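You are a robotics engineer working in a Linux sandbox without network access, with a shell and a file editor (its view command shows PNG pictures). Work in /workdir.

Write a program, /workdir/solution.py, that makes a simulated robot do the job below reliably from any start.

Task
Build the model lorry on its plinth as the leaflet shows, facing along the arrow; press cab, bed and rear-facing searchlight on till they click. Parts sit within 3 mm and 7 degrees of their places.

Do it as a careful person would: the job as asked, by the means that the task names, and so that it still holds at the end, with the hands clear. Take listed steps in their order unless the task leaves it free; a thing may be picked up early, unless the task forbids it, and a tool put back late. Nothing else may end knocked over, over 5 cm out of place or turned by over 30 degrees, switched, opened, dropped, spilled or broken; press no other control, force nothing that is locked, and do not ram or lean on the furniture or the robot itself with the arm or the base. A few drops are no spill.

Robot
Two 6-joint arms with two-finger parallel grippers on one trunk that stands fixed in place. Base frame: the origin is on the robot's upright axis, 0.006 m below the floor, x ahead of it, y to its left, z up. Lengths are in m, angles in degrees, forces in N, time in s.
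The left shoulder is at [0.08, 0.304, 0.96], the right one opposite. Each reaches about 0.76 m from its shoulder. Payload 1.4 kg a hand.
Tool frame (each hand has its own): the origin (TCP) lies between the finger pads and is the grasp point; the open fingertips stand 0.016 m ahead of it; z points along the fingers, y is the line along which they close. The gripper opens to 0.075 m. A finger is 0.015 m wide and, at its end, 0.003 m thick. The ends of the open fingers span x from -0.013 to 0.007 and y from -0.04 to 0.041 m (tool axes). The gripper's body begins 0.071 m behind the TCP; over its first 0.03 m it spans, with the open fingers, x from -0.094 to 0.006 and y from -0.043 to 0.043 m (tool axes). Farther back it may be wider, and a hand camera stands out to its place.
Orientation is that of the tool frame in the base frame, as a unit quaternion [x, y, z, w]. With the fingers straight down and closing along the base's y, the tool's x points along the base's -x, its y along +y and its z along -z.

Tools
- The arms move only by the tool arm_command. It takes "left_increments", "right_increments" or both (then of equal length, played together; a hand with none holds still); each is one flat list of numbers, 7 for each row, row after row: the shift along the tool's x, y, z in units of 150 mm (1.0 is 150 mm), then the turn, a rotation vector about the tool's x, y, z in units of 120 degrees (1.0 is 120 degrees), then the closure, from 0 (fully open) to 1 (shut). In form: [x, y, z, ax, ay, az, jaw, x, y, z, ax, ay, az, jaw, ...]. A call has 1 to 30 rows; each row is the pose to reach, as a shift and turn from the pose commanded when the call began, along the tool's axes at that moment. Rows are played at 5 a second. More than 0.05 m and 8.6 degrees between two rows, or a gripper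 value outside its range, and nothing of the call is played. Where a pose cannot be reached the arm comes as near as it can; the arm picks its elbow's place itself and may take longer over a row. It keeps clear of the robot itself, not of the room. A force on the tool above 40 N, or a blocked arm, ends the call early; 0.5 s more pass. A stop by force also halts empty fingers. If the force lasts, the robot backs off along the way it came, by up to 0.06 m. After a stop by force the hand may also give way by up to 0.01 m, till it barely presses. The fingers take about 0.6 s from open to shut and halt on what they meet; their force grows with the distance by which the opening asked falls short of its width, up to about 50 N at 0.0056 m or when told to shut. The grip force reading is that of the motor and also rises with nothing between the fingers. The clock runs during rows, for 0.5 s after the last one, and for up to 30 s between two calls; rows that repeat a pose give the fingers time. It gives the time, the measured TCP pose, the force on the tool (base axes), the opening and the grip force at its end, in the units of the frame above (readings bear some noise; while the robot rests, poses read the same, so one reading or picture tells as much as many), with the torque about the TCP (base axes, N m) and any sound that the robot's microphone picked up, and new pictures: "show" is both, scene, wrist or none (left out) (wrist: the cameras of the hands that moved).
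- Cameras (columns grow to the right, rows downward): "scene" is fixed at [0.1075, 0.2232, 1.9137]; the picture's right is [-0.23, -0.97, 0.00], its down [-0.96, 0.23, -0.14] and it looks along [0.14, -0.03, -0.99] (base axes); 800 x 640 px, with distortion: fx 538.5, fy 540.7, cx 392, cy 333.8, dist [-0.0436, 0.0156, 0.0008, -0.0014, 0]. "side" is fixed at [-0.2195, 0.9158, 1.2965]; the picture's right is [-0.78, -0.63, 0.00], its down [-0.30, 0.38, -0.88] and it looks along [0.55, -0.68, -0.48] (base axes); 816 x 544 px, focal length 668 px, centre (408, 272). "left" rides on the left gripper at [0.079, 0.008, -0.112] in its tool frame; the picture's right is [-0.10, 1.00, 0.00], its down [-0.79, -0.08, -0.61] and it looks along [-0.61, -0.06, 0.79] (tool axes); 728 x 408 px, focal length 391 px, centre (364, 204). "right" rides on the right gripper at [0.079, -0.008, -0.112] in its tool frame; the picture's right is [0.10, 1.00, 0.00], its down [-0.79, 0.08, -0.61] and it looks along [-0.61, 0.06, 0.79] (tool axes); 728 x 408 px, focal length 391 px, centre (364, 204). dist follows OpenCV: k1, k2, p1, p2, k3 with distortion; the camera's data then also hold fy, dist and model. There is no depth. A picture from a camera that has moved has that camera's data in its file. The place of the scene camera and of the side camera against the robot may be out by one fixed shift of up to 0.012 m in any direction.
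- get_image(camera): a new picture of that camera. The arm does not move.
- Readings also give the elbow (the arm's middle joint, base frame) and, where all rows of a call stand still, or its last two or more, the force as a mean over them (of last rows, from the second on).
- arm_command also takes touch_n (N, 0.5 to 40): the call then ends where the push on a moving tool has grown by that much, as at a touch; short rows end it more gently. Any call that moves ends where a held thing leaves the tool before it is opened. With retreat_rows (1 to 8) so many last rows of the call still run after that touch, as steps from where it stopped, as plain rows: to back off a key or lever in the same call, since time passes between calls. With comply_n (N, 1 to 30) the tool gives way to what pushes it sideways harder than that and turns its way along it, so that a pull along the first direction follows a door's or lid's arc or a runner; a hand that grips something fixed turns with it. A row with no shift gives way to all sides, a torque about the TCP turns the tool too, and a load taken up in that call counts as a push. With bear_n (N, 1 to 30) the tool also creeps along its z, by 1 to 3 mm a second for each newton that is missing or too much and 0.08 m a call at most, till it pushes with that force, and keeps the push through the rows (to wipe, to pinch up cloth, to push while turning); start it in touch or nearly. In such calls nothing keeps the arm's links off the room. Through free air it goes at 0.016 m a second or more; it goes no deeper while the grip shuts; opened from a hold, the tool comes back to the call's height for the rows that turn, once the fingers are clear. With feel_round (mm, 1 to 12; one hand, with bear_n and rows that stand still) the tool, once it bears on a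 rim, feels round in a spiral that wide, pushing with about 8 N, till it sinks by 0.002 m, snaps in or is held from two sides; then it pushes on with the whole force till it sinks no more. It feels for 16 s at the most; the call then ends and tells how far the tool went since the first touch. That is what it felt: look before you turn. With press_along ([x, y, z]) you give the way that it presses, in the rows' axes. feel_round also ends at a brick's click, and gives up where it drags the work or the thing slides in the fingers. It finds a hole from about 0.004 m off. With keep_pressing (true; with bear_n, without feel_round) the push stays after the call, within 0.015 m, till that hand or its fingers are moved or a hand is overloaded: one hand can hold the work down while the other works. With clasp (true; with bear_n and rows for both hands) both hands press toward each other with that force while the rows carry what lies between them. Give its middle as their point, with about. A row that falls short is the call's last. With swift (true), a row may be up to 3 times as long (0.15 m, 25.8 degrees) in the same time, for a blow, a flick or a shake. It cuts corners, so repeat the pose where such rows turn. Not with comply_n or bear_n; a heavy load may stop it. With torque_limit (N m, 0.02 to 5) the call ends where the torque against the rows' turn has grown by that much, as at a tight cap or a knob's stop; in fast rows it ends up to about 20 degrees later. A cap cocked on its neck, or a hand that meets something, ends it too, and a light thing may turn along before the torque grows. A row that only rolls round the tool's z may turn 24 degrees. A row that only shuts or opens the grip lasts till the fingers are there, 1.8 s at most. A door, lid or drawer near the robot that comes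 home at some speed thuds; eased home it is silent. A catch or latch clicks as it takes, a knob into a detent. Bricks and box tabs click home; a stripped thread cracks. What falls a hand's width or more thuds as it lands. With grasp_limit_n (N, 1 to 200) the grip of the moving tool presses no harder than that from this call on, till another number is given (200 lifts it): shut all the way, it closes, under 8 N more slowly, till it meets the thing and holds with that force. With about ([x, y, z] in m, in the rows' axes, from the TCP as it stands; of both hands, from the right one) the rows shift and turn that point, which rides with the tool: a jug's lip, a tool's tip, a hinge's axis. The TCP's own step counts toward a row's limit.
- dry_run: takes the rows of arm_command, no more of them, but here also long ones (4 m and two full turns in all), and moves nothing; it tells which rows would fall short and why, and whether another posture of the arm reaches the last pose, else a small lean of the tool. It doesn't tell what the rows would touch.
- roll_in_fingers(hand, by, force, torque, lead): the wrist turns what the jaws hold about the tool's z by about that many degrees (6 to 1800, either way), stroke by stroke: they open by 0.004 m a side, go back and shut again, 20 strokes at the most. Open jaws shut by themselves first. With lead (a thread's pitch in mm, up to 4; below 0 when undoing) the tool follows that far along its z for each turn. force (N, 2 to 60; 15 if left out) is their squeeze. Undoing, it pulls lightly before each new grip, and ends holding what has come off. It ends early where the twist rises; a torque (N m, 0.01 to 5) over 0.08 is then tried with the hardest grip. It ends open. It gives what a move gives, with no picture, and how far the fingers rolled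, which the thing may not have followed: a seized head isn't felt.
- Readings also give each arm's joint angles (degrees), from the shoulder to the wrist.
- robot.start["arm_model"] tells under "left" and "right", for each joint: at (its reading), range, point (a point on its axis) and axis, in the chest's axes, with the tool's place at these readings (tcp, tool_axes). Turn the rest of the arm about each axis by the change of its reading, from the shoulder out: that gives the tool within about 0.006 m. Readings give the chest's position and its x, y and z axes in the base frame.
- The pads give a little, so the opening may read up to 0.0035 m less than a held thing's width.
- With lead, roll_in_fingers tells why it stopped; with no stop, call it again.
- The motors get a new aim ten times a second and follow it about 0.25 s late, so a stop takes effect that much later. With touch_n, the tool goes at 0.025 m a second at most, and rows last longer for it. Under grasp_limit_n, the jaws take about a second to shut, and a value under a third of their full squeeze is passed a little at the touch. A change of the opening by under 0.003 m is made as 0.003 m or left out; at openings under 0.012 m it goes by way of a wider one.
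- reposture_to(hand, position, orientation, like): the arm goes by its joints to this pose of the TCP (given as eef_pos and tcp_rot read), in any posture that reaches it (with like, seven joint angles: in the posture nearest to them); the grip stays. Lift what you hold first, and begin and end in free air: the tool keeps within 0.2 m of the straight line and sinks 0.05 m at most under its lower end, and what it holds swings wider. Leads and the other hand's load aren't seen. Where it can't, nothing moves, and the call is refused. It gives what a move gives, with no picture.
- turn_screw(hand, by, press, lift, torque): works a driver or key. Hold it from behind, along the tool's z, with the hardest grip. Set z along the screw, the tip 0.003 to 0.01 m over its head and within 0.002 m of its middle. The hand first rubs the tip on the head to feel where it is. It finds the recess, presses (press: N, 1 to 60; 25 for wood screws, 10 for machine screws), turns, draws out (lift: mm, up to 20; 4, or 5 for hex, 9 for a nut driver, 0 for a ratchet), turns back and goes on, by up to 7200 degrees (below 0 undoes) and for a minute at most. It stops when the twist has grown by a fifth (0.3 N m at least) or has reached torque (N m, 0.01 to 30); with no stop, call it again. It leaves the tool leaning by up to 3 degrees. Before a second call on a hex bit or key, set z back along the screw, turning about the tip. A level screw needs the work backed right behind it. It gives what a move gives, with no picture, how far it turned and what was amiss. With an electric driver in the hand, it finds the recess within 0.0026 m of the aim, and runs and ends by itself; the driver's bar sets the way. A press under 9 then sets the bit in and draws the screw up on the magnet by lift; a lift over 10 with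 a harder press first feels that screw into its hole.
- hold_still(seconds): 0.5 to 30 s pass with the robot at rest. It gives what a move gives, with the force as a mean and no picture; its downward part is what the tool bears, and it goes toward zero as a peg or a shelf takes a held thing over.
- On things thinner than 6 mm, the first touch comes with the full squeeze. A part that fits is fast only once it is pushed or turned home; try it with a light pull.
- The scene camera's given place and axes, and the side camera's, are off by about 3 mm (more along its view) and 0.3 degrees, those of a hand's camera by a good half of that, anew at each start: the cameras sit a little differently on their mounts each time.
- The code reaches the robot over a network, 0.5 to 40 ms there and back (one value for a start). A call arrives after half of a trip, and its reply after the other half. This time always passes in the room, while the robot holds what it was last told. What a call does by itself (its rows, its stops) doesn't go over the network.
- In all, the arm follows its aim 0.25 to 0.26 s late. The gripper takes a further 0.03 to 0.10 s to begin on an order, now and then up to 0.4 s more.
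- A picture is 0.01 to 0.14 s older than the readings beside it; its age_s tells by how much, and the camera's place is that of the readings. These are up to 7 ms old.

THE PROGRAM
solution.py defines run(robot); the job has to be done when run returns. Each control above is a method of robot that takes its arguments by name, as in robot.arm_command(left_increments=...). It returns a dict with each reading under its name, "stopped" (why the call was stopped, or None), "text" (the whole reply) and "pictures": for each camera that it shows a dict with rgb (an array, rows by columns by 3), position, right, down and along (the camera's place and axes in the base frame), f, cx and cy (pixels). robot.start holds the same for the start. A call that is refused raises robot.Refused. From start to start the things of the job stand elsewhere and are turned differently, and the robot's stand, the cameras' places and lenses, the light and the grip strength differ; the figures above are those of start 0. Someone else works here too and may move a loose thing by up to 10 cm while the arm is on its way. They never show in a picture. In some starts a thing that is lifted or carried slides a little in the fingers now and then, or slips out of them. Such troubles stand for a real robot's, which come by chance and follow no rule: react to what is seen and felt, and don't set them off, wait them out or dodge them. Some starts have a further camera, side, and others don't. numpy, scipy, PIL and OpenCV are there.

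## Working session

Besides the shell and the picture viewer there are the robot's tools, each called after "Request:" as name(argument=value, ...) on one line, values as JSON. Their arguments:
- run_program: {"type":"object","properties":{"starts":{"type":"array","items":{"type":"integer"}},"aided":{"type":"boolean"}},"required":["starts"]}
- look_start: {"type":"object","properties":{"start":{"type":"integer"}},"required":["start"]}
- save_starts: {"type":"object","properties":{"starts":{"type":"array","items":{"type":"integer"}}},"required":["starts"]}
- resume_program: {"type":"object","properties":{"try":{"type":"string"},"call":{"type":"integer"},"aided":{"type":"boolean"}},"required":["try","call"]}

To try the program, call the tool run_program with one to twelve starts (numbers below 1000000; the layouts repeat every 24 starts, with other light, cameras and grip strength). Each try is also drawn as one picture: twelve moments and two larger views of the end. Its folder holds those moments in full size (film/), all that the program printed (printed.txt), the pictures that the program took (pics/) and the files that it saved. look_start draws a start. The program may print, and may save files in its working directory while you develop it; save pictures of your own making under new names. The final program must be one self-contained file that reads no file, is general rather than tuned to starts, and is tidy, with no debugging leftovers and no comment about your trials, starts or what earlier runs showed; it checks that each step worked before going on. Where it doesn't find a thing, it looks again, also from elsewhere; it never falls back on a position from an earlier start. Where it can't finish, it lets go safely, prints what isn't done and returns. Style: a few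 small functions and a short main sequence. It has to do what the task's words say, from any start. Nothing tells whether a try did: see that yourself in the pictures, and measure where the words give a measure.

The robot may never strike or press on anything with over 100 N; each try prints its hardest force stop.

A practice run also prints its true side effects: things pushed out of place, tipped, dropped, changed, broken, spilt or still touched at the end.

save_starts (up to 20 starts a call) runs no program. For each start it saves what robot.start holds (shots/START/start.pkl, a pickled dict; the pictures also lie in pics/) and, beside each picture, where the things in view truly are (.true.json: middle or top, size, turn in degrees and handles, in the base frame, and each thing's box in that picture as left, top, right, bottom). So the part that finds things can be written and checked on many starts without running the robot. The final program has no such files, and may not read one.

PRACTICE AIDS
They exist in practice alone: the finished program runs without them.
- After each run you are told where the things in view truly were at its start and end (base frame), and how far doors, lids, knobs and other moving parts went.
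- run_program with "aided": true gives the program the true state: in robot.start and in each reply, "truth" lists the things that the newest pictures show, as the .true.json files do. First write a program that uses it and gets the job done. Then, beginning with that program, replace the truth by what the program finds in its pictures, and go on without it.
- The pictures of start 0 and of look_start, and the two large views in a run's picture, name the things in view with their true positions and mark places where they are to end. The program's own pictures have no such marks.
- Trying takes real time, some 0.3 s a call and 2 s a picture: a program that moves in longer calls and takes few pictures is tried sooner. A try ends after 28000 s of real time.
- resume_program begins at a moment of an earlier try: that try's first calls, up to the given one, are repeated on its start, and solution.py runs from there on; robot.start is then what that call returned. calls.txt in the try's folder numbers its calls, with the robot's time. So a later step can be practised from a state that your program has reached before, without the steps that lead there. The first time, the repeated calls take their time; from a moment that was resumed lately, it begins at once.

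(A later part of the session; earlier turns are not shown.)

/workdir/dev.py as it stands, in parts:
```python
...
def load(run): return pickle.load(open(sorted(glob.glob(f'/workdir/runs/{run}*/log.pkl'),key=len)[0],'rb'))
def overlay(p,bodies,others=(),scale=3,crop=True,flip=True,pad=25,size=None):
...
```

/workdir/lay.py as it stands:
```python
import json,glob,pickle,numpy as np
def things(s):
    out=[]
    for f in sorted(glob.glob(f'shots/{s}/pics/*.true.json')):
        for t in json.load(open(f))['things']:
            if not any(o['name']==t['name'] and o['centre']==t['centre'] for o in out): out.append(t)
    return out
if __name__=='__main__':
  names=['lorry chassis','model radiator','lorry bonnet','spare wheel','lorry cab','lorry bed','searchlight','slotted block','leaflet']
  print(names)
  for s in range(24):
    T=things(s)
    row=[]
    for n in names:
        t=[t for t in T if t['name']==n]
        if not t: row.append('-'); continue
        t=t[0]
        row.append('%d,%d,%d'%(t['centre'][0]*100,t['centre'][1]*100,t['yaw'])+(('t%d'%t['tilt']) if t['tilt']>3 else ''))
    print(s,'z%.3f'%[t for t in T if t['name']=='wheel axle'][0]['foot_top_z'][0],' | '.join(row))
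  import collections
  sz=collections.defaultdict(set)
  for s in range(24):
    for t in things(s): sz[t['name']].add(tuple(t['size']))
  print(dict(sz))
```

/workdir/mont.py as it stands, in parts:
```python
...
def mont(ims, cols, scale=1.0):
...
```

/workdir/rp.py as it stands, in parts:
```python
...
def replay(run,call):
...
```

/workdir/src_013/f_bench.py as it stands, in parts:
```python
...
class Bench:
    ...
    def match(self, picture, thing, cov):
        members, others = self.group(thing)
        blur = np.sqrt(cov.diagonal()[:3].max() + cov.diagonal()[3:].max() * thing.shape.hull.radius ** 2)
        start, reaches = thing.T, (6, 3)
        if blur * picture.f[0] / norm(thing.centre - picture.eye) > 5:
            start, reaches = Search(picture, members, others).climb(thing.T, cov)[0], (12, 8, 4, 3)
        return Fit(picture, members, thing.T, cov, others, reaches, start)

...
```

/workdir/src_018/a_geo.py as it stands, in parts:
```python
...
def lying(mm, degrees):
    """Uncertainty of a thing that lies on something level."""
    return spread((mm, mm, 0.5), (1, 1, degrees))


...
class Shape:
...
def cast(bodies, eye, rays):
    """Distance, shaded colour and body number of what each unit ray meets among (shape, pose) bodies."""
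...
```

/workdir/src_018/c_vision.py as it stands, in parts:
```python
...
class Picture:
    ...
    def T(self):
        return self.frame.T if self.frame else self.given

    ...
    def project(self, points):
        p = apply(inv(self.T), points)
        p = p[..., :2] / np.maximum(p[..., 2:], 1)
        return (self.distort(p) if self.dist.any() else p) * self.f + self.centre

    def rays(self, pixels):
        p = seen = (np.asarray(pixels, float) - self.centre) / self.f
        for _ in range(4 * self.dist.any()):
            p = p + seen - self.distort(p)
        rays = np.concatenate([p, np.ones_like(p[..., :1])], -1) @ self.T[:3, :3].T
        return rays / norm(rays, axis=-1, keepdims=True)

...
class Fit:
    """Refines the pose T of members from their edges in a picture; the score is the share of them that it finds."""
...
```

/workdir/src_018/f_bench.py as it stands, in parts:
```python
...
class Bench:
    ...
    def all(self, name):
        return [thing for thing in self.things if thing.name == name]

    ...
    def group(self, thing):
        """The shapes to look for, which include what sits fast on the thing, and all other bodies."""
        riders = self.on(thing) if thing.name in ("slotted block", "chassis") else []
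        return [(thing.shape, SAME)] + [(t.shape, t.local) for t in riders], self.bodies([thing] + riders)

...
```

```bash
cd /workdir && cat src/e_arm.py; cat ed.py sm.py lg.py rp.py build.py
```

```text
# ---------------------------------------------------------------- the arms

LIMITS = np.radians([[-148, -88, 14, -88, -88, -118], [148, 118, 175, 88, 88, 118]])
AXES = (2, 1, 1, 1, 0, 2)
LINKS = np.array([(0, 0, 0), (20, 0, 0), (0, 0, 264), (-60, 0, 245), (0, 0, 74), (0, 0, 0)], float)
TCP = np.array([44, 0, 166.4])
LINK_WEIGHTS = (14, 10, 4.5, 4, 7.5)
STIFFNESS = np.array([80, 80, 80, 10, 10, 10]) * 1000.0
BACKLASH = np.radians([0.14, 0.02, 0.02, 0.05, 0.05, 0.04])
GIVE = np.array([0.05, 0.04, 0.04, 0.06, 0.06, 0.05])
FRICTION = np.radians([0.3, 1.5, 1.0, 0.7, 0.7, 0.65])
SCATTER = np.radians([0.1, 0.4, 0.25, 0.15, 0.15, 0.15])
FINGER_SECTIONS = [(16, (-7, 5), 3), (0, (-17, 6), 7), (-28, (-38, 7), 12), (-55, (-90, 8), 22), (-69, (-98, 8), 23)]
FINGERS = [Shape([Solid([(x, s * y, z) for z, xs, thick in ends for x in xs for y in (0, thick)], BLACK)
                  for ends in zip(FINGER_SECTIONS, FINGER_SECTIONS[1:])]) for s in (1, -1)]
HAND = Shape([box((-94, 8), both(48), (-84, -63), BLACK), lathe([(30, -197), (30, -84)], BLACK, shift(-44), 8),
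              box((-20, 75), both(10), (-127, -118), BLACK),
              box(both(11), both(19), both(11), BLACK, shift(87.5, 0, -124) @ turn(Y, -38))])
LIMBS = {1: Shape([box(both(40), both(45), (-40, 304), WHITE)]),
         2: Shape([box((-98, -24), both(38), (-10, 280), WHITE), box((-98, 40), both(45), (-40, 70), BLACK)]),
         3: Shape([box((-85, 32), both(36), (-32, 106), BLACK)])}
STAND = Shape([box((-80, 158), both(445), (795, 862), BLACK), box((-85, 5), both(45), (862, 1500), BLACK)]
              + [box(both(42, 60), both(42, y), (862, 960), BLACK) for y in both(300)])


def link_poses(base, joints):
    """Poses of the six links and of the tool, for any array of joint angles."""
    T, poses = shift(*base), []
    for k, axis in enumerate(AXES):
        step = np.tile(shift(*LINKS[k]), joints.shape[:-1] + (1, 1))
        a, b = (axis + 1) % 3, (axis + 2) % 3
        step[..., a, a] = step[..., b, b] = np.cos(joints[..., k])
        step[..., b, a], step[..., a, b] = np.sin(joints[..., k]), -np.sin(joints[..., k])
        T = T @ step
        poses.append(T)
    return poses + [T @ shift(*TCP)]


def joints_for(base, tools):
    """Joint angles with the elbow up for any array of tool poses; out of reach, the elbow is past its limit."""
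    wrist = tools[..., :3, 3] - tools[..., :3, :3] @ TCP - base
    swing = np.arctan2(wrist[..., 1], wrist[..., 0])
    cos, sin = np.cos(swing)[..., None], np.sin(swing)[..., None]
    out, across = cos * tools[..., 0, :3] + sin * tools[..., 1, :3], cos * tools[..., 1, :3] - sin * tools[..., 0, :3]
    pitch = np.arctan2(-out[..., 2], -tools[..., 2, 2]) + np.pi
    r = norm(wrist[..., :2], axis=-1) - LINKS[1, 0] - LINKS[4, 2] * np.sin(pitch)
    z = wrist[..., 2] - LINKS[4, 2] * np.cos(pitch)
    upper, fore = LINKS[2, 2], norm(LINKS[3])
    bend = np.arccos(np.clip((r * r + z * z - upper ** 2 - fore ** 2) / (2 * upper * fore), -1, 1))
    shoulder = np.arctan2(r, z) - np.arctan2(fore * np.sin(bend), upper + fore * np.cos(bend))
    elbow = bend - np.arctan2(LINKS[3, 0], LINKS[3, 2])
    return np.stack([swing, shoulder, elbow, pitch - shoulder - elbow, -np.arcsin(np.clip(across[..., 2], -1, 1)),
                     np.arctan2(across[..., 0], across[..., 1])], -1)


def twists(links, pivot):
    """The step about the pivot that each joint makes as it turns, as the columns of a matrix."""
    axes = np.stack([link[..., :3, axis] for link, axis in zip(links, AXES)], -2)
    places = np.stack([link[..., :3, 3] for link in links[:6]], -2)
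    return np.concatenate([np.cross(axes, pivot[..., None, :] - places), axes], -1).swapaxes(-1, -2)


def weight_torques(links):
    torques = 0
    for k, weight in enumerate(LINK_WEIGHTS, 1):
        middle = (links[k][..., :3, 3] + links[k + 1][..., :3, 3]) / 2
        torques -= weight / 1000 * twists(links, middle)[..., 2, :] * (np.arange(6) <= k)
    return torques


def leeway(joints):
    """Degrees by which each joint stays inside its range."""
    return np.degrees(np.minimum(joints - LIMITS[0], LIMITS[1] - joints))


class Trouble(Exception):
    """A step did not work."""


class Arm(Frame):
    """The frame is the tool's true pose: the read joints, their learnt errors, and a little slack."""
    SLACK = spread(0.8, 0.16)
    SUBSETS = np.array(list(itertools.product((0, 1), repeat=6)))[1:]

    def __init__(self, belief, robot, side):
        super().__init__(belief, None, SAME, self.SLACK)
        self.robot, self.side, self.outward = robot, side, 1 if side == "left" else -1
        self.base = np.array([60, 300 * self.outward, 960.0])
        sizes = np.r_[np.radians([4, 0.9, 0.9, 2.8, 2.5, 2.8, 0.001, 0.03, 0.03, 0.1, 0.15, 0.2]), 15, 15, 15, np.radians([1, 1.5, 4.5])]
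        self.error_slot = belief.add(np.diag(sizes ** 2))
        self.errors = np.r_[np.zeros(6), np.radians([0, 0.03, 0.03, 0.48, 0.4, 0.4]), np.zeros(6)]
        self.friction, self.bias = FRICTION, np.radians([0, -0.25, -0.15, 0, 0, 0])
        self.read = self.aim = self.taken_up = self.reading(robot.start)
        self.jaw, self.opening, self.clicks, self.caution, self.mishaps = 0.0, WIDEST, 0, 1, []
        self.note(robot.start)
        self.lens = Picture(robot.start["pictures"][side])
        self.camera = Frame(belief, self, inv(link_poses(self.base, self.read)[-1]) @ self.lens.T, spread((1.6, 1.2, 2.2), 0.2))
        self.assume_calibrated()

    def assume_calibrated(self):
        """With the fingers straight down, the errors leave the fingertips within some millimetres of the reading."""
        for x, y in itertools.product((220, 400), (-220, 150)):
            tool = shift(*self.base + (x, y * self.outward, -130)) @ turn(Y, 180)
            joints, H = joints_for(self.base, tool), np.zeros((3, len(self.belief.cov)))
            H[:, self.error_slot] = self.jacobian(joints, tool[:3, 3])[:3] @ self.misreading(joints)[1]
            self.belief.absorb(H, np.eye(3) / 6 ** 2, -H[:, self.error_slot] @ self.errors / 6 ** 2, np.zeros((3, 3)))

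    def misreading(self, joints, towards=1, rounds=2):
        """True less read angles, from the read ones (towards 1) or the true ones (-1), and its slope by the errors.

        The errors are each joint's zero, its sag under weight, and a shift and turn of the whole arm. The joints
        stand in for that shift and turn, but by no more than a limit, which tells near full stretch.
        """
        sag = np.eye(6) * weight_torques(link_poses(self.base, joints))[..., None]
        own, whole = self.errors[:6] + sag @ self.errors[6:12], 0
        for _ in range(rounds):
            links = link_poses(self.base, np.maximum(joints + towards * whole / 2 + min(towards, 0) * own, LIMITS[0] + 0.03))
            slope = np.linalg.inv(twists(links, self.base))
            whole = slope @ self.errors[12:]
            size = np.maximum(norm(whole, axis=-1, keepdims=True) / 0.19, 1)
            whole = whole / size
        unit = whole * (size > 1) / 0.19
        slope = (slope - unit[..., None] * (unit[..., None, :] @ slope)) / size[..., None]
        return own + whole, np.concatenate([np.eye(6) + 0 * sag, sag, slope], -1)

    def room(self, joints):
        """Degrees by which both the true and the read angles stay inside their ranges."""
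        room = leeway(joints)
        some = room.min(-1) > 0
        room[some] = np.minimum(room[some], leeway(joints[some] - self.misreading(joints[some], -1, 1)[0]))
        return room

    def jacobian(self, joints, pivot):
        return twists(link_poses(self.base, joints), pivot)

    def reading(self, reply):
        """The joint angles, refined by the finer reading of the tool."""
        get = lambda name: np.array(reply[f"{self.side}_{name}"])
        mirror = np.array([-self.outward, 1, 1, 1, -self.outward, -self.outward])
        read = np.radians(get("joint angles")[[0, 1, 3, 4, 5, 6]] - (0, 0, 0, 0, 90, 0)) * mirror
        tool = pose(Rotation.from_quat(get("tcp_rot")).as_matrix(), 1000 * get("eef_pos"))
        J = self.jacobian(read, tool[:3, 3])
        weighted = J.T @ np.linalg.inv(spread(0.13, 0.045))
        miss = between(link_poses(self.base, read)[-1], tool)
        return read + np.linalg.solve(weighted @ J + np.eye(6) / np.radians(0.035) ** 2, weighted @ miss)

    def note(self, reply):
        read = self.reading(reply)
        kept = np.exp(-(np.degrees(norm(read - self.read)) + 0.2) / 50)
        self.local = nudged(SAME, kept * between(SAME, self.local))
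        self.belief.fade(self.slot, kept, (1 - kept ** 2) * self.SLACK)
        coasted = np.abs(read - self.read) > 0.08
        self.read, self.gap = read, 1000 * float(reply[f"{self.side}_finger_gap"])
        self.taken_up = np.where(coasted, read, np.clip(self.taken_up, read - BACKLASH, read + BACKLASH))
        self.clicks += any(sound in reply["text"].partition("heard")[2] for sound in ("snap", "click"))
        trace("note", self, reply)
        self.correct(np.zeros(len(self.belief.cov)))

    def correct(self, errors):
        super().correct(errors)
        self.errors = self.errors + errors[self.error_slot]
        self.misread, self.terms = self.misreading(self.read)
        self.joints = self.taken_up - GIVE * (self.aim - self.read) + self.misread
        self.links = link_poses(self.base, self.joints)

    @property
    def carrier(self):
        return self.links[-1]

    def motion(self, pivot):
        H = super().motion(pivot)
        H[:, self.error_slot] = self.jacobian(self.joints, pivot) @ self.terms
        return H

    @contextlib.contextmanager
    def imagined_at(self, tool):
        links, self.links = self.links, link_poses(self.base, joints_for(self.base, tool))
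        try:
            yield
        finally:
            self.links = links

    def bodies(self):
        fingers = [(finger, self.T @ shift(0, s * self.gap / 2)) for finger, s in zip(FINGERS, (1, -1))]
        return fingers + [(HAND, self.T)] + [(shape, self.links[k]) for k, shape in LIMBS.items()]

    def play(self, aims):
        """Sends joint aims as rows of tool poses, with more rows where the steps are too long."""
        rows = [self.aim]
        for aim in np.clip(aims, LIMITS[0] + 0.005, LIMITS[1] - 0.005):
            mm, degrees = apart(*link_poses(self.base, np.array([rows[-1], aim]))[-1])
            rows += list(np.linspace(rows[-1], aim, int(max(mm / 42, degrees / 7.5, np.abs(aim - rows[-1]).max() / 0.14)) + 2)[1:])
        while len(rows) > 1:
            tools = link_poses(self.base, np.array(rows[:31]))[-1]
            steps = [np.r_[T[:3, 3] / 150, np.degrees(rotvec(T)) / 120, self.jaw] for T in inv(tools[0]) @ tools[1:]]
            steps = list(itertools.takewhile(lambda step: norm(step[3:6]) < 1.25, steps))
            order = {f"{self.side}_increments": np.ravel(steps).tolist()}
            if "fall short" in self.robot.dry_run(**order)["text"]:
                raise Trouble(f"the {self.side} arm would not get there")
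            reply = self.robot.arm_command(**order)
            rows = rows[len(steps):]
            self.aim = self.reading(reply) if reply["stopped"] else rows[0]
            self.note(reply)
            if reply["stopped"]:
                raise Trouble(f"the {self.side} arm was stopped: {reply['stopped']}")

    def lead(self, reads, ahead):
        """Leads the joints through these readings, each one ahead of its friction, and then takes the load off."""
        ways = np.tanh(np.diff(np.r_[[self.read], reads], axis=0) / np.radians(0.04))
        aims = reads + self.bias + ways * ahead
        self.play([*aims, aims[-1], reads[-1] + self.bias])

    def follow(self, path):
        self.lead(path - self.misreading(path, -1)[0], 0.85 * self.friction)

    def glide(self, goal, step=10):
        """Moves the tool along a straight line."""
        start, way = self.T, between(self.T, goal)
        count = int(max(norm(way[:3]), 150 * norm(way[3:])) / step) + 1
        path = joints_for(self.base, np.array([nudged(start, way * (k + 1) / count) for k in range(count)]) @ inv(self.local))
        if leeway(path).min() < -4:
            raise Trouble(f"the {self.side} arm does not reach")
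        self.follow(path)

    def settle(self, goal, weights, tries=12):
        """Steps as few joints as will do till the weighted miss is below 1; returns the number of steps."""
        extra = np.zeros(6)
        for count in range(tries):
            miss = weights @ between(self.T, goal)
            trace("settle", miss)
            if norm(miss) < 1 + 0.04 * count or (extra > 0.7 * self.friction).any():
                break
            A = (weights @ self.jacobian(self.joints, self.T[:3, 3])) * self.SUBSETS[:, None]
            steps = np.linalg.pinv(A) @ miss
            left = norm(miss - np.einsum("sij,sj->si", A, steps), axis=1) + (leeway(self.read + 1.2 * steps) < 1).any(1)
            step = steps[(norm(A * SCATTER, axis=(1, 2)) + left + 20 * np.maximum(left - 0.75 - 0.03 * count, 0)).argmin()]
            step, before = np.clip(step, -0.06, 0.06) * (np.abs(step) > 1e-6), self.read
            step += (step != 0) * (self.taken_up - self.read + np.sign(step) * BACKLASH)
            self.lead([before + step], self.friction + extra)
            trace("data", self.side, step, self.read - before, self.bias, self.friction, extra)
            stuck = np.abs(self.read - before) < 0.3 * np.abs(step)
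            short = np.clip(before + step - self.read + np.sign(step) * extra, -0.01, 0.01) * (step != 0) * ~stuck
            self.bias = np.clip(self.bias + 0.25 * short, -0.6 * FRICTION, 0.6 * FRICTION)
            self.friction = np.clip(self.friction + 0.2 * short * np.sign(step), FRICTION / 2, FRICTION * 2)
            extra = np.where(stuck, np.minimum(extra + 0.2 * self.friction, FRICTION), 0)
        return count

    def sink(self, mm, shakes=0):
        """Lowers the tool by the shoulder alone, so that its way is known exactly; the wrist may shake more and more."""
        high = self.read + self.bias
        high[1] = max(high[1] + self.friction[1], self.aim[1])
        low = high + np.eye(6)[1] * mm / abs(self.jacobian(self.joints, self.T[:3, 3])[2, 1])
        if shakes:
            wobble = [(0, 0, 0, np.cos(a), np.sin(a), np.sin(1.7 * a)) for a in 0.85 * np.arange(shakes)]
            self.play([*np.linspace(high, low, shakes) + np.linspace(1.4, 2.8, shakes)[:, None] * self.friction * wobble, low, low])
        else:
            self.play([*np.linspace(self.aim, low, 5)[2:], low])

    def bear(self, goal, forces):
        """Aims at the goal and pushes on what is there with each of the forces in turn."""
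        way = joints_for(self.base, goal @ inv(self.local)) - self.joints
        share = np.minimum(np.arange(1, len(forces) + 1) / min(len(forces), 4), 1)[:, None]
        push = forces @ self.jacobian(self.joints, apply(self.T, (-1, 0, 8)))[:3] / STIFFNESS
        unloaded = self.joints - self.misread
        self.play(unloaded + self.bias + share * way + np.tanh(way / np.radians(0.2)) * self.friction + (1 + GIVE) * push)

    def relax(self):
        for _ in range(1 + (np.abs(self.aim - self.read).max() > 0.08)):
            self.play(np.linspace(self.aim, self.read + self.bias - GIVE * (self.aim - self.read), 4)[1:])

    def open_to(self, gap):
        jaw = float(np.clip(1 - gap / WIDEST, 0, 1))
        if jaw != self.jaw:
            self.jaw = jaw
            self.play([self.aim] * 2)


def sub(f,*pairs):
    f='/workdir/src/'+f if not f.startswith('/') else f
    import glob; f=glob.glob(f+'*')[0]; s=open(f).read()
    for a,b in zip(pairs[::2],pairs[1::2]):
        if isinstance(a,tuple):
            i=s.index(a[0]); j=s.index(a[1],i+1) if a[1] else len(s); s=s[:i]+b+s[j:]
        else:
            assert a in s,a; s=s.replace(a,b)
    open(f,'w').write(s)
import sys,re,glob
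for f in sorted(glob.glob(f'/workdir/runs/{int(sys.argv[1]):03d}_start*/log.txt'),key=lambda f:int(f.split('start')[1].split('/')[0])):
    o=[];n=0
    for l in open(f):
        w=l.split()
        if ' LOWERED' in l: n=int(re.search(r' (\d) \[',l)[1])
        elif ' PLACED' in l: o.append('%s%s%s'%(w[3][:3],w[0],'(%d)'%n if n else '')); n=0
        elif 'heard:' in l: o.append({'snap':'+'}.get(w[-1],w[-1].upper()+w[0]))
        elif 'TROUBLE' in l: o.append('T'+w[0])
        elif 'END' in l: o.append('END %s %ss cpu%s'%(w[0],w[1],w[-1]))
    print(f.split('start')[1].split('/')[0]+':',' '.join(o).replace('+ ','+'))
import sys,re
# lg.py run from to [all]
run=sys.argv[1]; a=int(sys.argv[2]) if len(sys.argv)>2 else 0; b=int(sys.argv[3]) if len(sys.argv)>3 else 99999; full=len(sys.argv)>4
r,s=run.split('_'); n=0
for l in open(f'/workdir/runs/{int(r):03d}_start{s}/log.txt'):
    m=re.match(r' *(\d+) +(\d+) (.*)',l)
    if not m: 
        if b==99999 and (not l.startswith(' ') or 'File' in l): print(l.rstrip()[:160])
        continue
    if not a<=int(m[1])<=b: continue
    t=re.sub(r'\s+',' ',m[3]).replace('[ ','[').replace(' ]',']').replace('. ',' ').replace('.]',']').strip()
    if t.startswith('settle') and not full: n+=1; continue
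    if t.startswith('see') and not full:
        v=re.search(r'([01]\.\d\d) \d+ \[(.*)\]',t); x=[abs(float(k)) for k in v[2].split()]
        if float(v[1])>=.5 and max(x)<3: continue
    if t.startswith('find') and not full and float(re.search(r'(-?\d\.\d\d)|$',t)[1] or 0)>.35: continue
    if 'bottle' in t: continue
    print(m[1],('(s%d) '%(n-1) if n>1 else '')+t[:200]); n=0
from dev import *
import dev,json
class R: pass
def rdir(run): r,s=run.split('_'); return f'/workdir/runs/{int(r):03d}_start{s}'
def snaps(run): return [int(f[-8:-4]) for f in sorted(glob.glob(rdir(run)+'/ov/*.pkl'))]
def replay(run,call):
    d=rdir(run); S=snaps(run); call=max(c for c in S if c<=call); name,st=pickle.load(open(f'{d}/ov/{call:04d}.pkl','rb'))
    r=R(); r.start=pickle.load(open('/workdir/shots/0/start.pkl','rb')); b=Bench(r); F=b.belief.frames
    for f,(p,l) in zip(F,st['frames']): f.parent=None if p is None else F[p]; f.local=l
    b.belief.cov=st['cov']; b.ground=st['ground']
    for a,x in zip(b.arms,st['arms']): a.__dict__.update(x)
    P=sorted([f for f in glob.glob(d+'/pics/*.png') if int(f.split('/')[-1].split('_')[0])>0],key=lambda f:int(f.split('/')[-1].split('_')[0]))
    f=P[S.index(call)]; assert name in f,(name,f); data=json.load(open(f[:-3]+'json')); data['rgb']=cv2.imread(f)[...,::-1]
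    arm={'left':b.arms[0],'right':b.arms[1]}.get(name)
    return b,Picture(data,arm.camera if arm else b.overhead),arm
import glob,sys,re
# build.py [experiment.py | final]
src=''.join(open(f).read() for f in sorted(glob.glob('/workdir/src/[a-z]_*.py')))
arg=sys.argv[1] if len(sys.argv)>1 else ''
if arg=='final': src=re.sub(r'^ *trace\(.*\n','',src,flags=re.M).rstrip()+'\n'
else: src+='\n\n'+(open(arg).read() if arg else '')+'\n\n'+open('/workdir/tracer.py').read()
compile(src,'s','exec'); open('/workdir/solution.py','w').write(src); print(src.count('\n'),'lines')
```

```bash
cd /workdir && cat dev.py t11.py t4b.py; python3 sm.py 18; grep -n "SHIFT\|TROUBLE" runs/018_start*/log.txt | cut -c1-150
```

```text
import os
os.environ['OPENBLAS_NUM_THREADS']='1'
import glob,pickle,sys,time
from mont import mont
for f in sorted(glob.glob('/workdir/src/[a-y]_*.py')): exec(compile(open(f).read(),f,'exec'))
np.set_printoptions(precision=2,suppress=True,linewidth=170)
def load(run): return pickle.load(open(sorted(glob.glob(f'/workdir/runs/{run}*/log.pkl'),key=len)[0],'rb'))
def overlay(p,bodies,others=(),scale=3,crop=True,flip=True,pad=25,size=None):
    pts,n,c=outline(p,list(bodies),list(others),most=1500); uv=p.project(pts)
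    H,W=p.rgb.shape[:2]
    if crop and len(uv): x0,y0=np.maximum(uv.min(0)-pad,0).astype(int); x1,y1=np.minimum(uv.max(0)+pad,[W,H]).astype(int)
    else: x0,y0,x1,y1=0,0,W,H
    if size: scale=min(size[0]/(x1-x0),size[1]/(y1-y0))
    im=cv2.resize(np.clip(np.maximum(p.rgb[y0:y1,x0:x1,::-1],0)**.8*215,0,255).astype(np.uint8),None,fx=scale,fy=scale,interpolation=cv2.INTER_CUBIC)
    for u,v in (uv-[x0,y0]+.5)*scale-.5: cv2.circle(im,(int(round(u*8)),int(round(v*8))),5,(0,0,255),-1,cv2.LINE_AA,3)
    return im[::-1,::-1].copy() if flip else im

def trace(*a): pass
from rp import *
G=[]; dev.trace=lambda k,*a:G.append((k,a))
for c in (1252,1254,1259):
    b,p,a=replay('15_13',c); t=b['searchlight']; t0=time.time(); r=b.find(p,t,t.kind.rests,.17,t.centre,70); print(r,G[-1][1][3].round(2),t.centre.round(),t.T[2,:3].round(2),b.see(p,t),G[-1][1][2].score.round(2),round(time.time()-t0,1))
from lay import things
o=[]
for s in range(24):
    r=R(); r.start=pickle.load(open(f'shots/{s}/start.pkl','rb')); b=Bench(r); p=Picture(r.start['pictures']['scene'],b.overhead)
    for t in b.things[:6]: b.find(p,t,t.kind.rests[:1],.2)
    tr=[x for x in things(s) if x['name']=='tail board']
    o.append('%d:%.2f/%s'%(s,G[-1][1][3],tr and round(norm(np.array(tr[0]['centre'][:2])*1000-b['tail board'].centre[:2]))))
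print(*o)
from t4 import *
for s in map(int,sys.argv[1:]):
    b=world(s); out=[]; t0=time.time(); seats=leaflet_steps(b); bl=b['slotted block']
    def sh(t,ss):
        m=plan_shift(b,t,ss); out.append('[%s %.0f r%s %s]'%(t.name[:3],G[-1][1],G[-1][2],m and '%d/%d'%apart(t.T,m.end)))
        if m: t.attach(b.table,m.end,lying(1,1))
    for x in seats[3:]:
        if x.part.parent is b.table and x.outlook(b)[0].min()>pick_costs(b,x.part)[0].min()+6: sh(x.part,[x])
    for x in seats:
        t=x.part; g=x.T
        if x is seats[9] and max(y.effort(*y.outlook(b)) for y in seats[9:12])>21: sh(bl,seats[9:12])
        if t.parent:
          try:
            m=plan(b,t,g); _,c,ch=G[-1]; lean=lambda T:np.degrees(np.arccos(-T[2,2].clip(-1,1))); h=ch[-1][0]
            if c>10: out.append('%s %s%d/%d'%(t.name[:3],''.join(x[0][0].side[0] for x in ch[:1]+ch[1::2]),c,lean((m.end if m.final else grip_costs(b,t,g@t.kind.twins,[h])[1][0])@h[1].tool)+.5)+('*' if h[1].width==9 else ''))
          except Trouble as e: out.append(t.name[:3]+' FAIL%.0f,%.0f'%tuple(c.min() for c in x.outlook(b)))
        t.attach(x.carrier,g,lying(1,1))
    print(s,'%ds'%(time.time()-t0),' '.join(out),flush=True)
0: axl73 axl118 axl171 cha218 bon296 rad339 +cab400 +bed453 spa495 sid551 sid606 tai650 T660 T667 T675 T682 T689 T698 +sea751 END 754 1435s cpu168
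6: axl78 axl120 axl165 T174 T180 cha224 bon267 rad357 +cab411 +bed495 spa541 T559 T608 T621 T634 T647 sid724 sid778 tai823 +sea907 END 939 1706s cpu189
10: axl74 axl117 axl161 cha210 bon258 rad311 +cab406 +bed479 spa527 T549 T573 sid679 sid737 tai785 +sea834 END 870 1571s cpu177
15: axl111 axl156 axl202 cha251 T270 bon350 rad396 +cab471 +bed528 T543 spa590 sid662 sid723 tai766 +sea815 END 819 1465s cpu122
runs/018_start0/log.txt:666: 660 1139 TROUBLE the searchlight is not where it was
runs/018_start0/log.txt:674: 667 1167 TROUBLE the searchlight is not where it was
runs/018_start0/log.txt:682: 675 1197 TROUBLE the searchlight is not where it was
runs/018_start0/log.txt:690: 682 1226 TROUBLE the searchlight is not where it was
runs/018_start0/log.txt:698: 689 1257 TROUBLE the searchlight is not where it was
runs/018_start0/log.txt:706: 698 1290 TROUBLE the searchlight is not where it was
runs/018_start10/log.txt:527: 535  929 SHIFT slotted block 31.95 14
runs/018_start10/log.txt:542: 549  950 TROUBLE the grip on the slotted block failed
runs/018_start10/log.txt:545: 560  992 SHIFT slotted block 36.96 14
runs/018_start10/log.txt:559: 573 1012 TROUBLE the grip on the slotted block failed
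runs/018_start10/log.txt:562: 584 1060 SHIFT slotted block 39.18 18
runs/018_start15/log.txt:34:  43  144 SHIFT searchlight 23.72 1
runs/018_start15/log.txt:246: 270  496 TROUBLE the right arm was stopped: stopped in row 15 (right hand): the held thing left the tool; the commanded 
runs/018_start15/log.txt:516: 543  950 TROUBLE the right arm would not get there
runs/018_start6/log.txt:159: 174  346 TROUBLE the left arm would not get there
runs/018_start6/log.txt:164: 180  358 TROUBLE the left arm would not get there
runs/018_start6/log.txt:529: 550  963 SHIFT slotted block 35.62 19
runs/018_start6/log.txt:539: 559  981 TROUBLE the grip on the slotted block failed
runs/018_start6/log.txt:542: 569 1023 SHIFT slotted block 40.06 19
runs/018_start6/log.txt:578: 608 1106 TROUBLE the slotted block is not where it was
runs/018_start6/log.txt:589: 621 1133 TROUBLE the slotted block is not where it was
runs/018_start6/log.txt:600: 634 1159 TROUBLE the slotted block is not where it was
runs/018_start6/log.txt:611: 647 1188 TROUBLE the slotted block is not where it was
```

```bash
cd /workdir && python3 lg.py 18_6 596 690 all | grep -v settle | cut -c1-130 | head -70; cat > t13.py <<'E'
from rp import *
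ims=[]
for run,cs in (('18_6',(606,608,619,660)),('18_0',(657,660,667,706))):
  for c in cs:
    b,p,a=replay(run,c); t=b['slotted block'] if run=='18_6' else b['searchlight']
    m,o=b.group(t); ims.append(overlay(p,[(s,t.T@L) for s,L in m],o,size=(480,400)))
mont(ims,4,'v/a.png') if 0 else None
import inspect as I; print(I.getsource(mont))
pickle.dump(ims,open('/tmp/i.pkl','wb'))
E
python3 t13.py
```

```text
606 find r slotted block 0.28 0.27 0.10 [451.9 -260.6 743.2] [0 -0 1]
606 find r slotted block 0.29 0.26 0.10 [450.2 -259.7 744.8] [-0 -0 1]
606 see r slotted block 0.21 993 [0.2 -0.1 0.2 -0.1 -0.1 0.3]
608 find r slotted block 0.28 0.26 0.13 [449.7 -261.7 743.6] [-0 0 1]
608 find r slotted block 0.28 0.26 0.13 [449.7 -261.7 743.6] [-0 0 1]
608 see r slotted block 0.30 990 [-0 0 -0.1 0.2 -0.2 -0]
608 see r slotted block 0.30 990 [-0 0 -0.1 0.2 -0.2 -0]
608 TROUBLE the slotted block is not where it was
611 find s slotted block 0.13 0.12 0.10 [439 -264.4 743.9] [-0 -0 1]
614 find r slotted block 0.22 0.19 0.09 [449.7 -262.7 744] [0 0 1]
616 find r slotted block 0.43 0.30 0.14 [449.3 -261.5 744.2] [-0 0 1]
618 find r slotted block 0.29 0.29 0.10 [451.4 -258.2 744.2] [0 -0 1]
618 find r slotted block 0.30 0.28 0.10 [449.7 -261.8 744.1] [0 -0 1]
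618 see r slotted block 0.41 1065 [0 -0 -0.5 0.2 0.3 -0.1]
621 find r slotted block 0.27 0.25 0.12 [450.5 -262.7 742.9] [0 -0 1]
621 find r slotted block 0.27 0.25 0.11 [450.1 -262.3 743.7] [0 0 1]
621 see r slotted block 0.34 969 [0.1 -0 -0.3 0.2 0.1 0]
621 see r slotted block 0.34 969 [0.1 -0 -0.3 0.2 0.1 0]
621 TROUBLE the slotted block is not where it was
624 find s slotted block 0.13 0.12 0.10 [439 -264.4 743.9] [-0 -0 1]
627 find r slotted block 0.23 0.20 0.09 [448.6 -262.8 744] [-0 0 1]
629 find r slotted block 0.43 0.30 0.14 [448.6 -262.2 744.4] [-0 -0 1]
631 find r slotted block 0.29 0.26 0.09 [448.8 -261.1 744.4] [-0 0 1]
631 find r slotted block 0.29 0.27 0.10 [449.4 -261.4 743.2] [0 -0 1]
631 see r slotted block 0.39 1038 [-0 -0.1 -0 -0.3 -0.1 -0]
634 find r slotted block 0.25 0.25 0.11 [449.5 -262.1 744.1] [-0 0 1]
634 find r slotted block 0.25 0.25 0.11 [449.5 -262.1 744.1] [-0 0 1]
634 see r slotted block 0.28 1034 [-0.1 -0.2 -0.6 -0.1 0.2 -0.1]
634 see r slotted block 0.28 1034 [-0.1 -0.2 -0.6 -0.1 0.2 -0.1]
634 TROUBLE the slotted block is not where it was
637 find s slotted block 0.18 0.12 0.11 [445 -265.5 744.4] [-0 -0 1]
640 find r slotted block 0.22 0.20 0.10 [449.2 -262.6 744.1] [-0 0 1]
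642 find r slotted block 0.43 0.30 0.14 [448.6 -261.8 744] [-0 0 1]
644 find r slotted block 0.28 0.26 0.09 [451.9 -257.8 743.3] [0 0 1]
644 find r slotted block 0.30 0.27 0.10 [449 -261.3 743.9] [-0 0 1]
644 see r slotted block 0.41 1085 [0.1 -0 -0.1 0 -0.1 -0]
647 find r slotted block 0.26 0.24 0.11 [449.7 -262.1 744.2] [-0 -0 1]
647 find r slotted block 0.26 0.23 0.12 [449.7 -262.1 744.2] [-0 -0 1]
647 see r slotted block 0.30 913 [0.1 -0.2 -0.5 0 0 0.2]
647 see r slotted block 0.30 913 [0.1 -0.2 -0.5 0 0 0.2]
647 TROUBLE the slotted block is not where it was
650 find s slotted block 0.12 0.12 0.10 [453.5 -244.3 743.6] [-0 0 1]
653 find r slotted block 0.22 0.19 0.10 [448.9 -263.6 744.6] [-0 -0 1]
655 find r slotted block 0.43 0.29 0.13 [449.5 -261.3 743.2] [0 0 1]
657 find r slotted block 0.29 0.26 0.10 [448.9 -261.8 744.3] [-0 -0 1]
657 find r slotted block 0.29 0.28 0.10 [448.9 -261.8 744.3] [-0 -0 1]
657 see r slotted block 0.39 1091 [0.2 -0 -0.2 0.2 -0.2 -0]
659 find r slotted block 0.32 0.29 0.12 [449.9 -261.4 743.4] [-0 -0 1]
659 see r slotted block 0.43 861 [0.1 0 -0.1 0.1 -0.3 0]
659 see r side board 0.46 154 [1.2 1.2 -0.4 6.2 -3.4 0.9]
659 PLAN side board 8.7 [('r', 5, 20)]
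662 see r slotted block 0.40 820 [-0.6 -1.6 -0.9 -0 -0.2 -0.1]
662 doubted
662 see r side board 0.70 205 [-2.9 -0.2 3.2 -11.2 7.4 -0.2]
664 see r slotted block 0.44 840 [-0.4 -0.3 -0.7 0 -0.4 -0.1]
664 doubted
664 see r side board 0.66 260 [1.1 1 0.2 -4.7 2.3 -0.3]
666 see r slotted block 0.44 793 [-0.1 -1.2 -0.3 -0.1 -0.1 -0.2]
666 see r side board 0.58 321 [-0.1 -0.2 -0.3 -0.3 -0.2 -0.2]
669 gripped 4.0 5 [-0.8 -0.3 0.6 0.2 0.8 0.6]
671 see r side board 0.65 201 [0.1 -0.1 0.1 0.1 0.2 -0]
676 see r side board 0.89 193 [0.1 0.2 -0.1 0.3 0.3 0.2]
676 see r bed 0.76 472 [0.7 -0.9 -0.5 0 -0.1 -0.3]
677 see l bed 0.74 754 [0.4 -1.9 -0.5 -0.1 0.2 0]
677 see l side board 0.94 184 [-0.4 2.2 -2.4 0.9 0.1 -0]
679 see r side board 0.87 178 [-0 -0.1 -0 0.1 0.1 0.1]
679 see r bed 0.74 504 [-0.5 1.6 -0.5 0 -0.1 -0.1]
680 see l bed 0.75 722 [0.4 -0.7 -0.1 0 0.1 0]
680 see l side board 0.94 187 [0 -0.3 0.3 0.1 0 -0.1]
683 see r side board 0.83 174 [-0 0.1 0 -0 -0 0.1]
def mont(ims, cols, scale=1.0):
    ims=[cv2.imread(i) if isinstance(i,str) else i for i in ims]
    ims=[cv2.resize(i,None,fx=scale,fy=scale,interpolation=cv2.INTER_AREA if scale<1 else cv2.INTER_CUBIC) for i in ims]
    h=max(i.shape[0] for i in ims); w=max(i.shape[1] for i in ims)
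    rows=(len(ims)+cols-1)//cols
    o=np.zeros((rows*h,cols*w,3),np.uint8)
    for k,i in enumerate(ims):
        o[k//cols*h:k//cols*h+i.shape[0],k%cols*w:k%cols*w+i.shape[1]]=i
    return o
```

```bash
cd /workdir && sed -i 's/^mont(ims.*/cv2.imwrite("v\/a.png",mont(ims,4))/; /inspect as/d' t13.py && python3 t13.py
```

```text
(no output)
```

View /workdir/v/a.png

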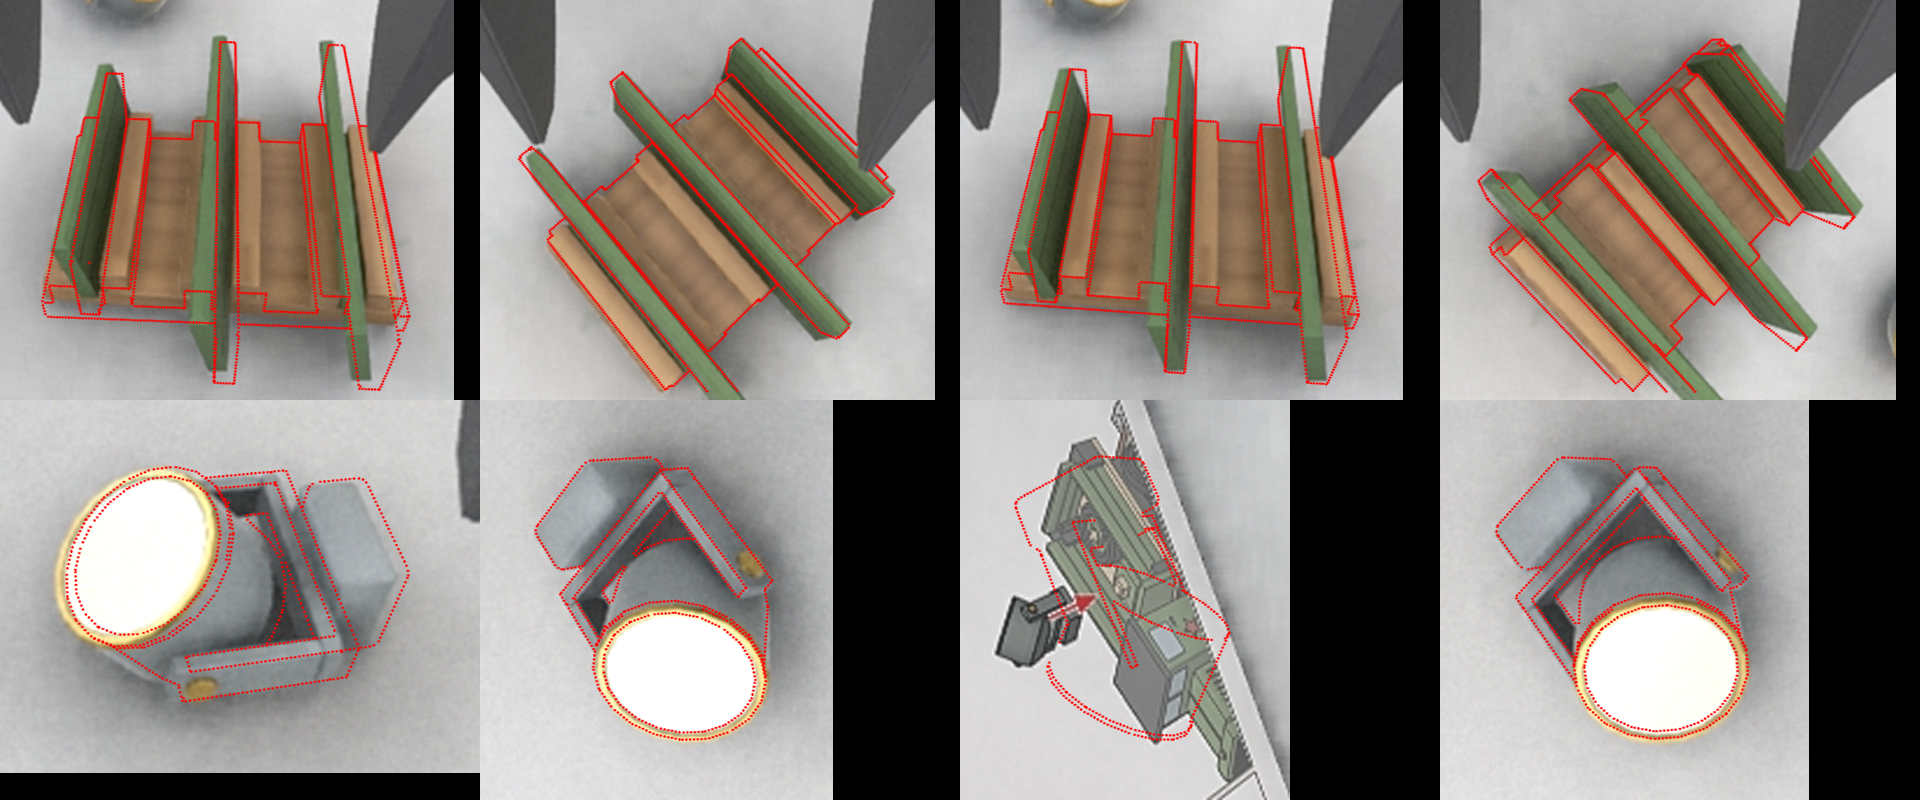

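```bash
cd /workdir && cat > t14.py <<'E'
from rp import *
import re
ev=[]
for f in sorted(glob.glob('runs/01[4-8]_start*/log.txt')):
    run='%d_%s'%(int(f[5:8]),f.split('start')[1].split('/')[0]); L=[]
    for l in open(f):
        m=re.match(r' *(\d+) +\d+ +see (\w) searchlight (\S+) (\d+)',l)
        if m and int(m[4])>60 and int(m[1]) not in [x[0] for x in L]: L.append((int(m[1]),float(m[3])))
    if L: print(run,' '.join('%d:%.2f'%x for x in L[:14]))
    ev+=[(run,c,s) for c,s in L[:14]]
pickle.dump(ev,open('/tmp/ev.pkl','wb'))
E
python3 t14.py
```

```text
14_19 722:0.72 725:0.67 728:0.74 732:0.53 736:0.49 741:0.61 742:0.72 744:0.59 745:0.69 749:0.60 750:0.72 752:0.60 753:0.73 756:0.55
14_5 739:0.70 742:0.63 744:0.72 746:0.67 751:0.57 756:0.62 757:0.76 759:0.59 760:0.74 763:0.58 764:0.72 769:0.56 770:0.67 772:0.57
14_8 768:0.76 771:0.67 773:0.71 778:0.55 784:0.55 788:0.41 789:0.49 791:0.43 792:0.50 797:0.37 798:0.49 801:0.41 802:0.51 804:0.47
15_11 52:0.61
15_13 755:0.65 758:0.72 762:0.74 765:0.58 770:0.75 773:0.70 774:0.64 776:0.66 777:0.62 780:0.69 781:0.60 784:0.57 785:0.64 787:0.59
15_18 723:0.73 726:0.72 727:0.73 730:0.66 734:0.82 736:0.76 738:0.62 740:0.63 742:0.61 754:0.70 757:0.62 759:0.65 763:0.50 767:0.67
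15_3 740:0.63 743:0.59 746:0.60 750:0.50 757:0.53 759:0.81 761:0.69 763:0.67 765:0.66 777:0.75 783:0.67 785:0.64 788:0.47 793:0.41
15_4 766:0.67 769:0.61 772:0.65 775:0.50 779:0.66 783:0.62 784:0.56 786:0.60 787:0.54 792:0.61 793:0.50 795:0.61 796:0.54 799:0.61
15_9 75:0.50 1489:0.55 1492:0.61 1494:0.61 1496:0.42 1507:0.63 1510:0.66 1513:0.70 1515:0.45 1519:0.63 1523:0.60 1524:0.42 1526:0.63 1527:0.46
17_11 53:0.64
17_7 40:0.66
18_0 657:0.34 660:0.40 664:0.25 667:0.25 672:0.33 675:0.22 680:0.35 682:0.40 686:0.18 689:0.24 695:0.33 698:0.23 703:0.37 705:0.47
18_10 791:0.68 794:0.63 795:0.65 798:0.57 802:0.62 806:0.57 807:0.60 809:0.57 810:0.60 813:0.49 814:0.55 816:0.48 817:0.54 822:0.40
18_15 43:0.59 46:0.55 48:0.61 51:0.50 55:0.62 57:0.65 59:0.56 62:0.54 64:0.52 773:0.67 776:0.66 778:0.70 781:0.55 785:0.62
18_6 831:0.60 834:0.67 836:0.71 839:0.68 843:0.65 845:0.74 847:0.71 849:0.72 851:0.66 862:0.72 868:0.64 871:0.60 875:0.60 879:0.48
```

```bash
cd /workdir && cat > t15.py <<'E'
from rp import *
ev=pickle.load(open('/tmp/ev.pkl','rb'))
sel=[('18_0',660),('18_0',705),('18_10',794),('18_10',810),('18_15',46),('18_15',776),('18_6',834),('18_6',849),('15_4',769),('15_3',743),('14_8',771),('14_8',791),('14_8',792),('15_13',758),('15_18',726)]
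for run,c in sel:
    b,p,a=replay(run,c); t=b['searchlight']; m,o=b.group(t)
    f=Fit(p,m,t.T,lying(2,3),o); T=f.T
    H,W=p.rgb.shape[:2]; g=np.stack(np.meshgrid(np.arange(W),np.arange(H)),-1).reshape(-1,2)
    uv=p.project(t.corners); k=((g>uv.min(0)-25)&(g<uv.max(0)+25)).all(1); g=g[k]
    bodies=[(Shape([s]),T) for s in t.shape.solids]
    d,col,w=cast(bodies+o,p.eye,p.rays(g)); seen=p.rgb[g[:,1],g[:,0]]
    out=[]
    for n,i in (('base',0),('drum',2),('ring',3),('lens',4),('arm',6)):
        k=w==i
        if k.sum()>5: out.append('%s %s'%(n,np.median(seen[k]/col[k]*t.shape.solids[i].colour,0).round(2)))
    print(run,c,'%.2f'%f.score,*out,'bg',np.median(seen[w<0],0) if (w<0).any() else '')
E
python3 t15.py
```

```text
18_0 660 0.40 base [0.71 0.75 0.76] drum [0.63 0.67 0.67] ring [1.19 1.06 0.71] lens [1.37 1.38 1.36] arm [0.66 0.69 0.69] bg [0.94 0.94 0.93]
18_0 705 0.49 base [0.72 0.75 0.76] drum [0.64 0.68 0.68] ring [1.08 0.94 0.62] lens [1.36 1.36 1.29] arm [0.69 0.71 0.7 ] bg [0.91 0.9  0.9 ]
18_10 794 0.62 base [0.77 0.81 0.83] drum [0.7  0.73 0.74] ring [0.73 0.61 0.4 ] lens [0.91 0.88 0.79] arm [0.57 0.59 0.6 ] bg [0.83 0.83 0.83]
18_10 810 0.58 base [0.57 0.61 0.62] drum [0.75 0.78 0.79] ring [0.64 0.53 0.34] lens [0.81 0.77 0.67] arm [0.51 0.53 0.54] bg [0.97 0.97 0.97]
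18_15 46 0.52 base [0.54 0.57 0.57] ring [0.69 0.57 0.32] lens [1.08 1.07 0.96] arm [0.48 0.49 0.47] bg [0.73 0.73 0.73]
18_15 776 0.61 base [0.77 0.81 0.82] drum [0.73 0.77 0.78] ring [0.48 0.39 0.22] lens [0.95 0.92 0.82] arm [0.59 0.61 0.62] bg [0.73 0.74 0.74]
18_6 834 0.69 drum [0.6  0.63 0.62] ring [0.89 0.76 0.45] lens [0.96 0.96 0.89] arm [0.38 0.4  0.4 ] bg [0.74 0.74 0.75]
18_6 849 0.65 drum [0.88 0.93 0.97] ring [0.58 0.48 0.27] lens [0.85 0.82 0.71] arm [0.63 0.65 0.66] bg [0.93 0.93 0.93]
15_4 769 0.57 base [0.75 0.79 0.8 ] drum [0.81 0.85 0.84] ring [0.46 0.38 0.2 ] lens [1.05 1.03 0.91] arm [0.63 0.66 0.66] bg [0.87 0.88 0.88]
15_3 743 0.53 drum [0.68 0.72 0.71] ring [1.13 0.98 0.61] lens [1.2  1.19 1.09] arm [0.5  0.53 0.54] bg [0.88 0.88 0.88]
14_8 771 0.65 base [0.75 0.79 0.81] drum [0.72 0.75 0.76] ring [0.72 0.59 0.34] lens [1.02 1.01 0.91] arm [0.63 0.65 0.66] bg [0.84 0.84 0.85]
14_8 791 0.43 drum [0.26 0.27 0.23] ring [0.37 0.31 0.16] lens [0.63 0.61 0.54] arm [0.07 0.08 0.07] bg [0.55 0.51 0.47]
14_8 792 0.65 base [0.47 0.48 0.47] drum [0.71 0.74 0.75] ring [0.69 0.59 0.37] lens [0.93 0.9  0.81] arm [0.6  0.62 0.62] bg [0.99 0.99 0.98]
15_13 758 0.71 base [0.76 0.8  0.82] drum [0.74 0.78 0.78] ring [0.69 0.59 0.39] lens [1.03 1.02 0.92] arm [0.62 0.65 0.66] bg [0.83 0.83 0.83]
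15_18 726 0.69 base [0.61 0.65 0.66] drum [0.94 0.85 0.7 ] ring [1.   0.82 0.43] lens [1.24 1.2  1.08] arm [0.61 0.64 0.65] bg [0.84 0.84 0.84]
```

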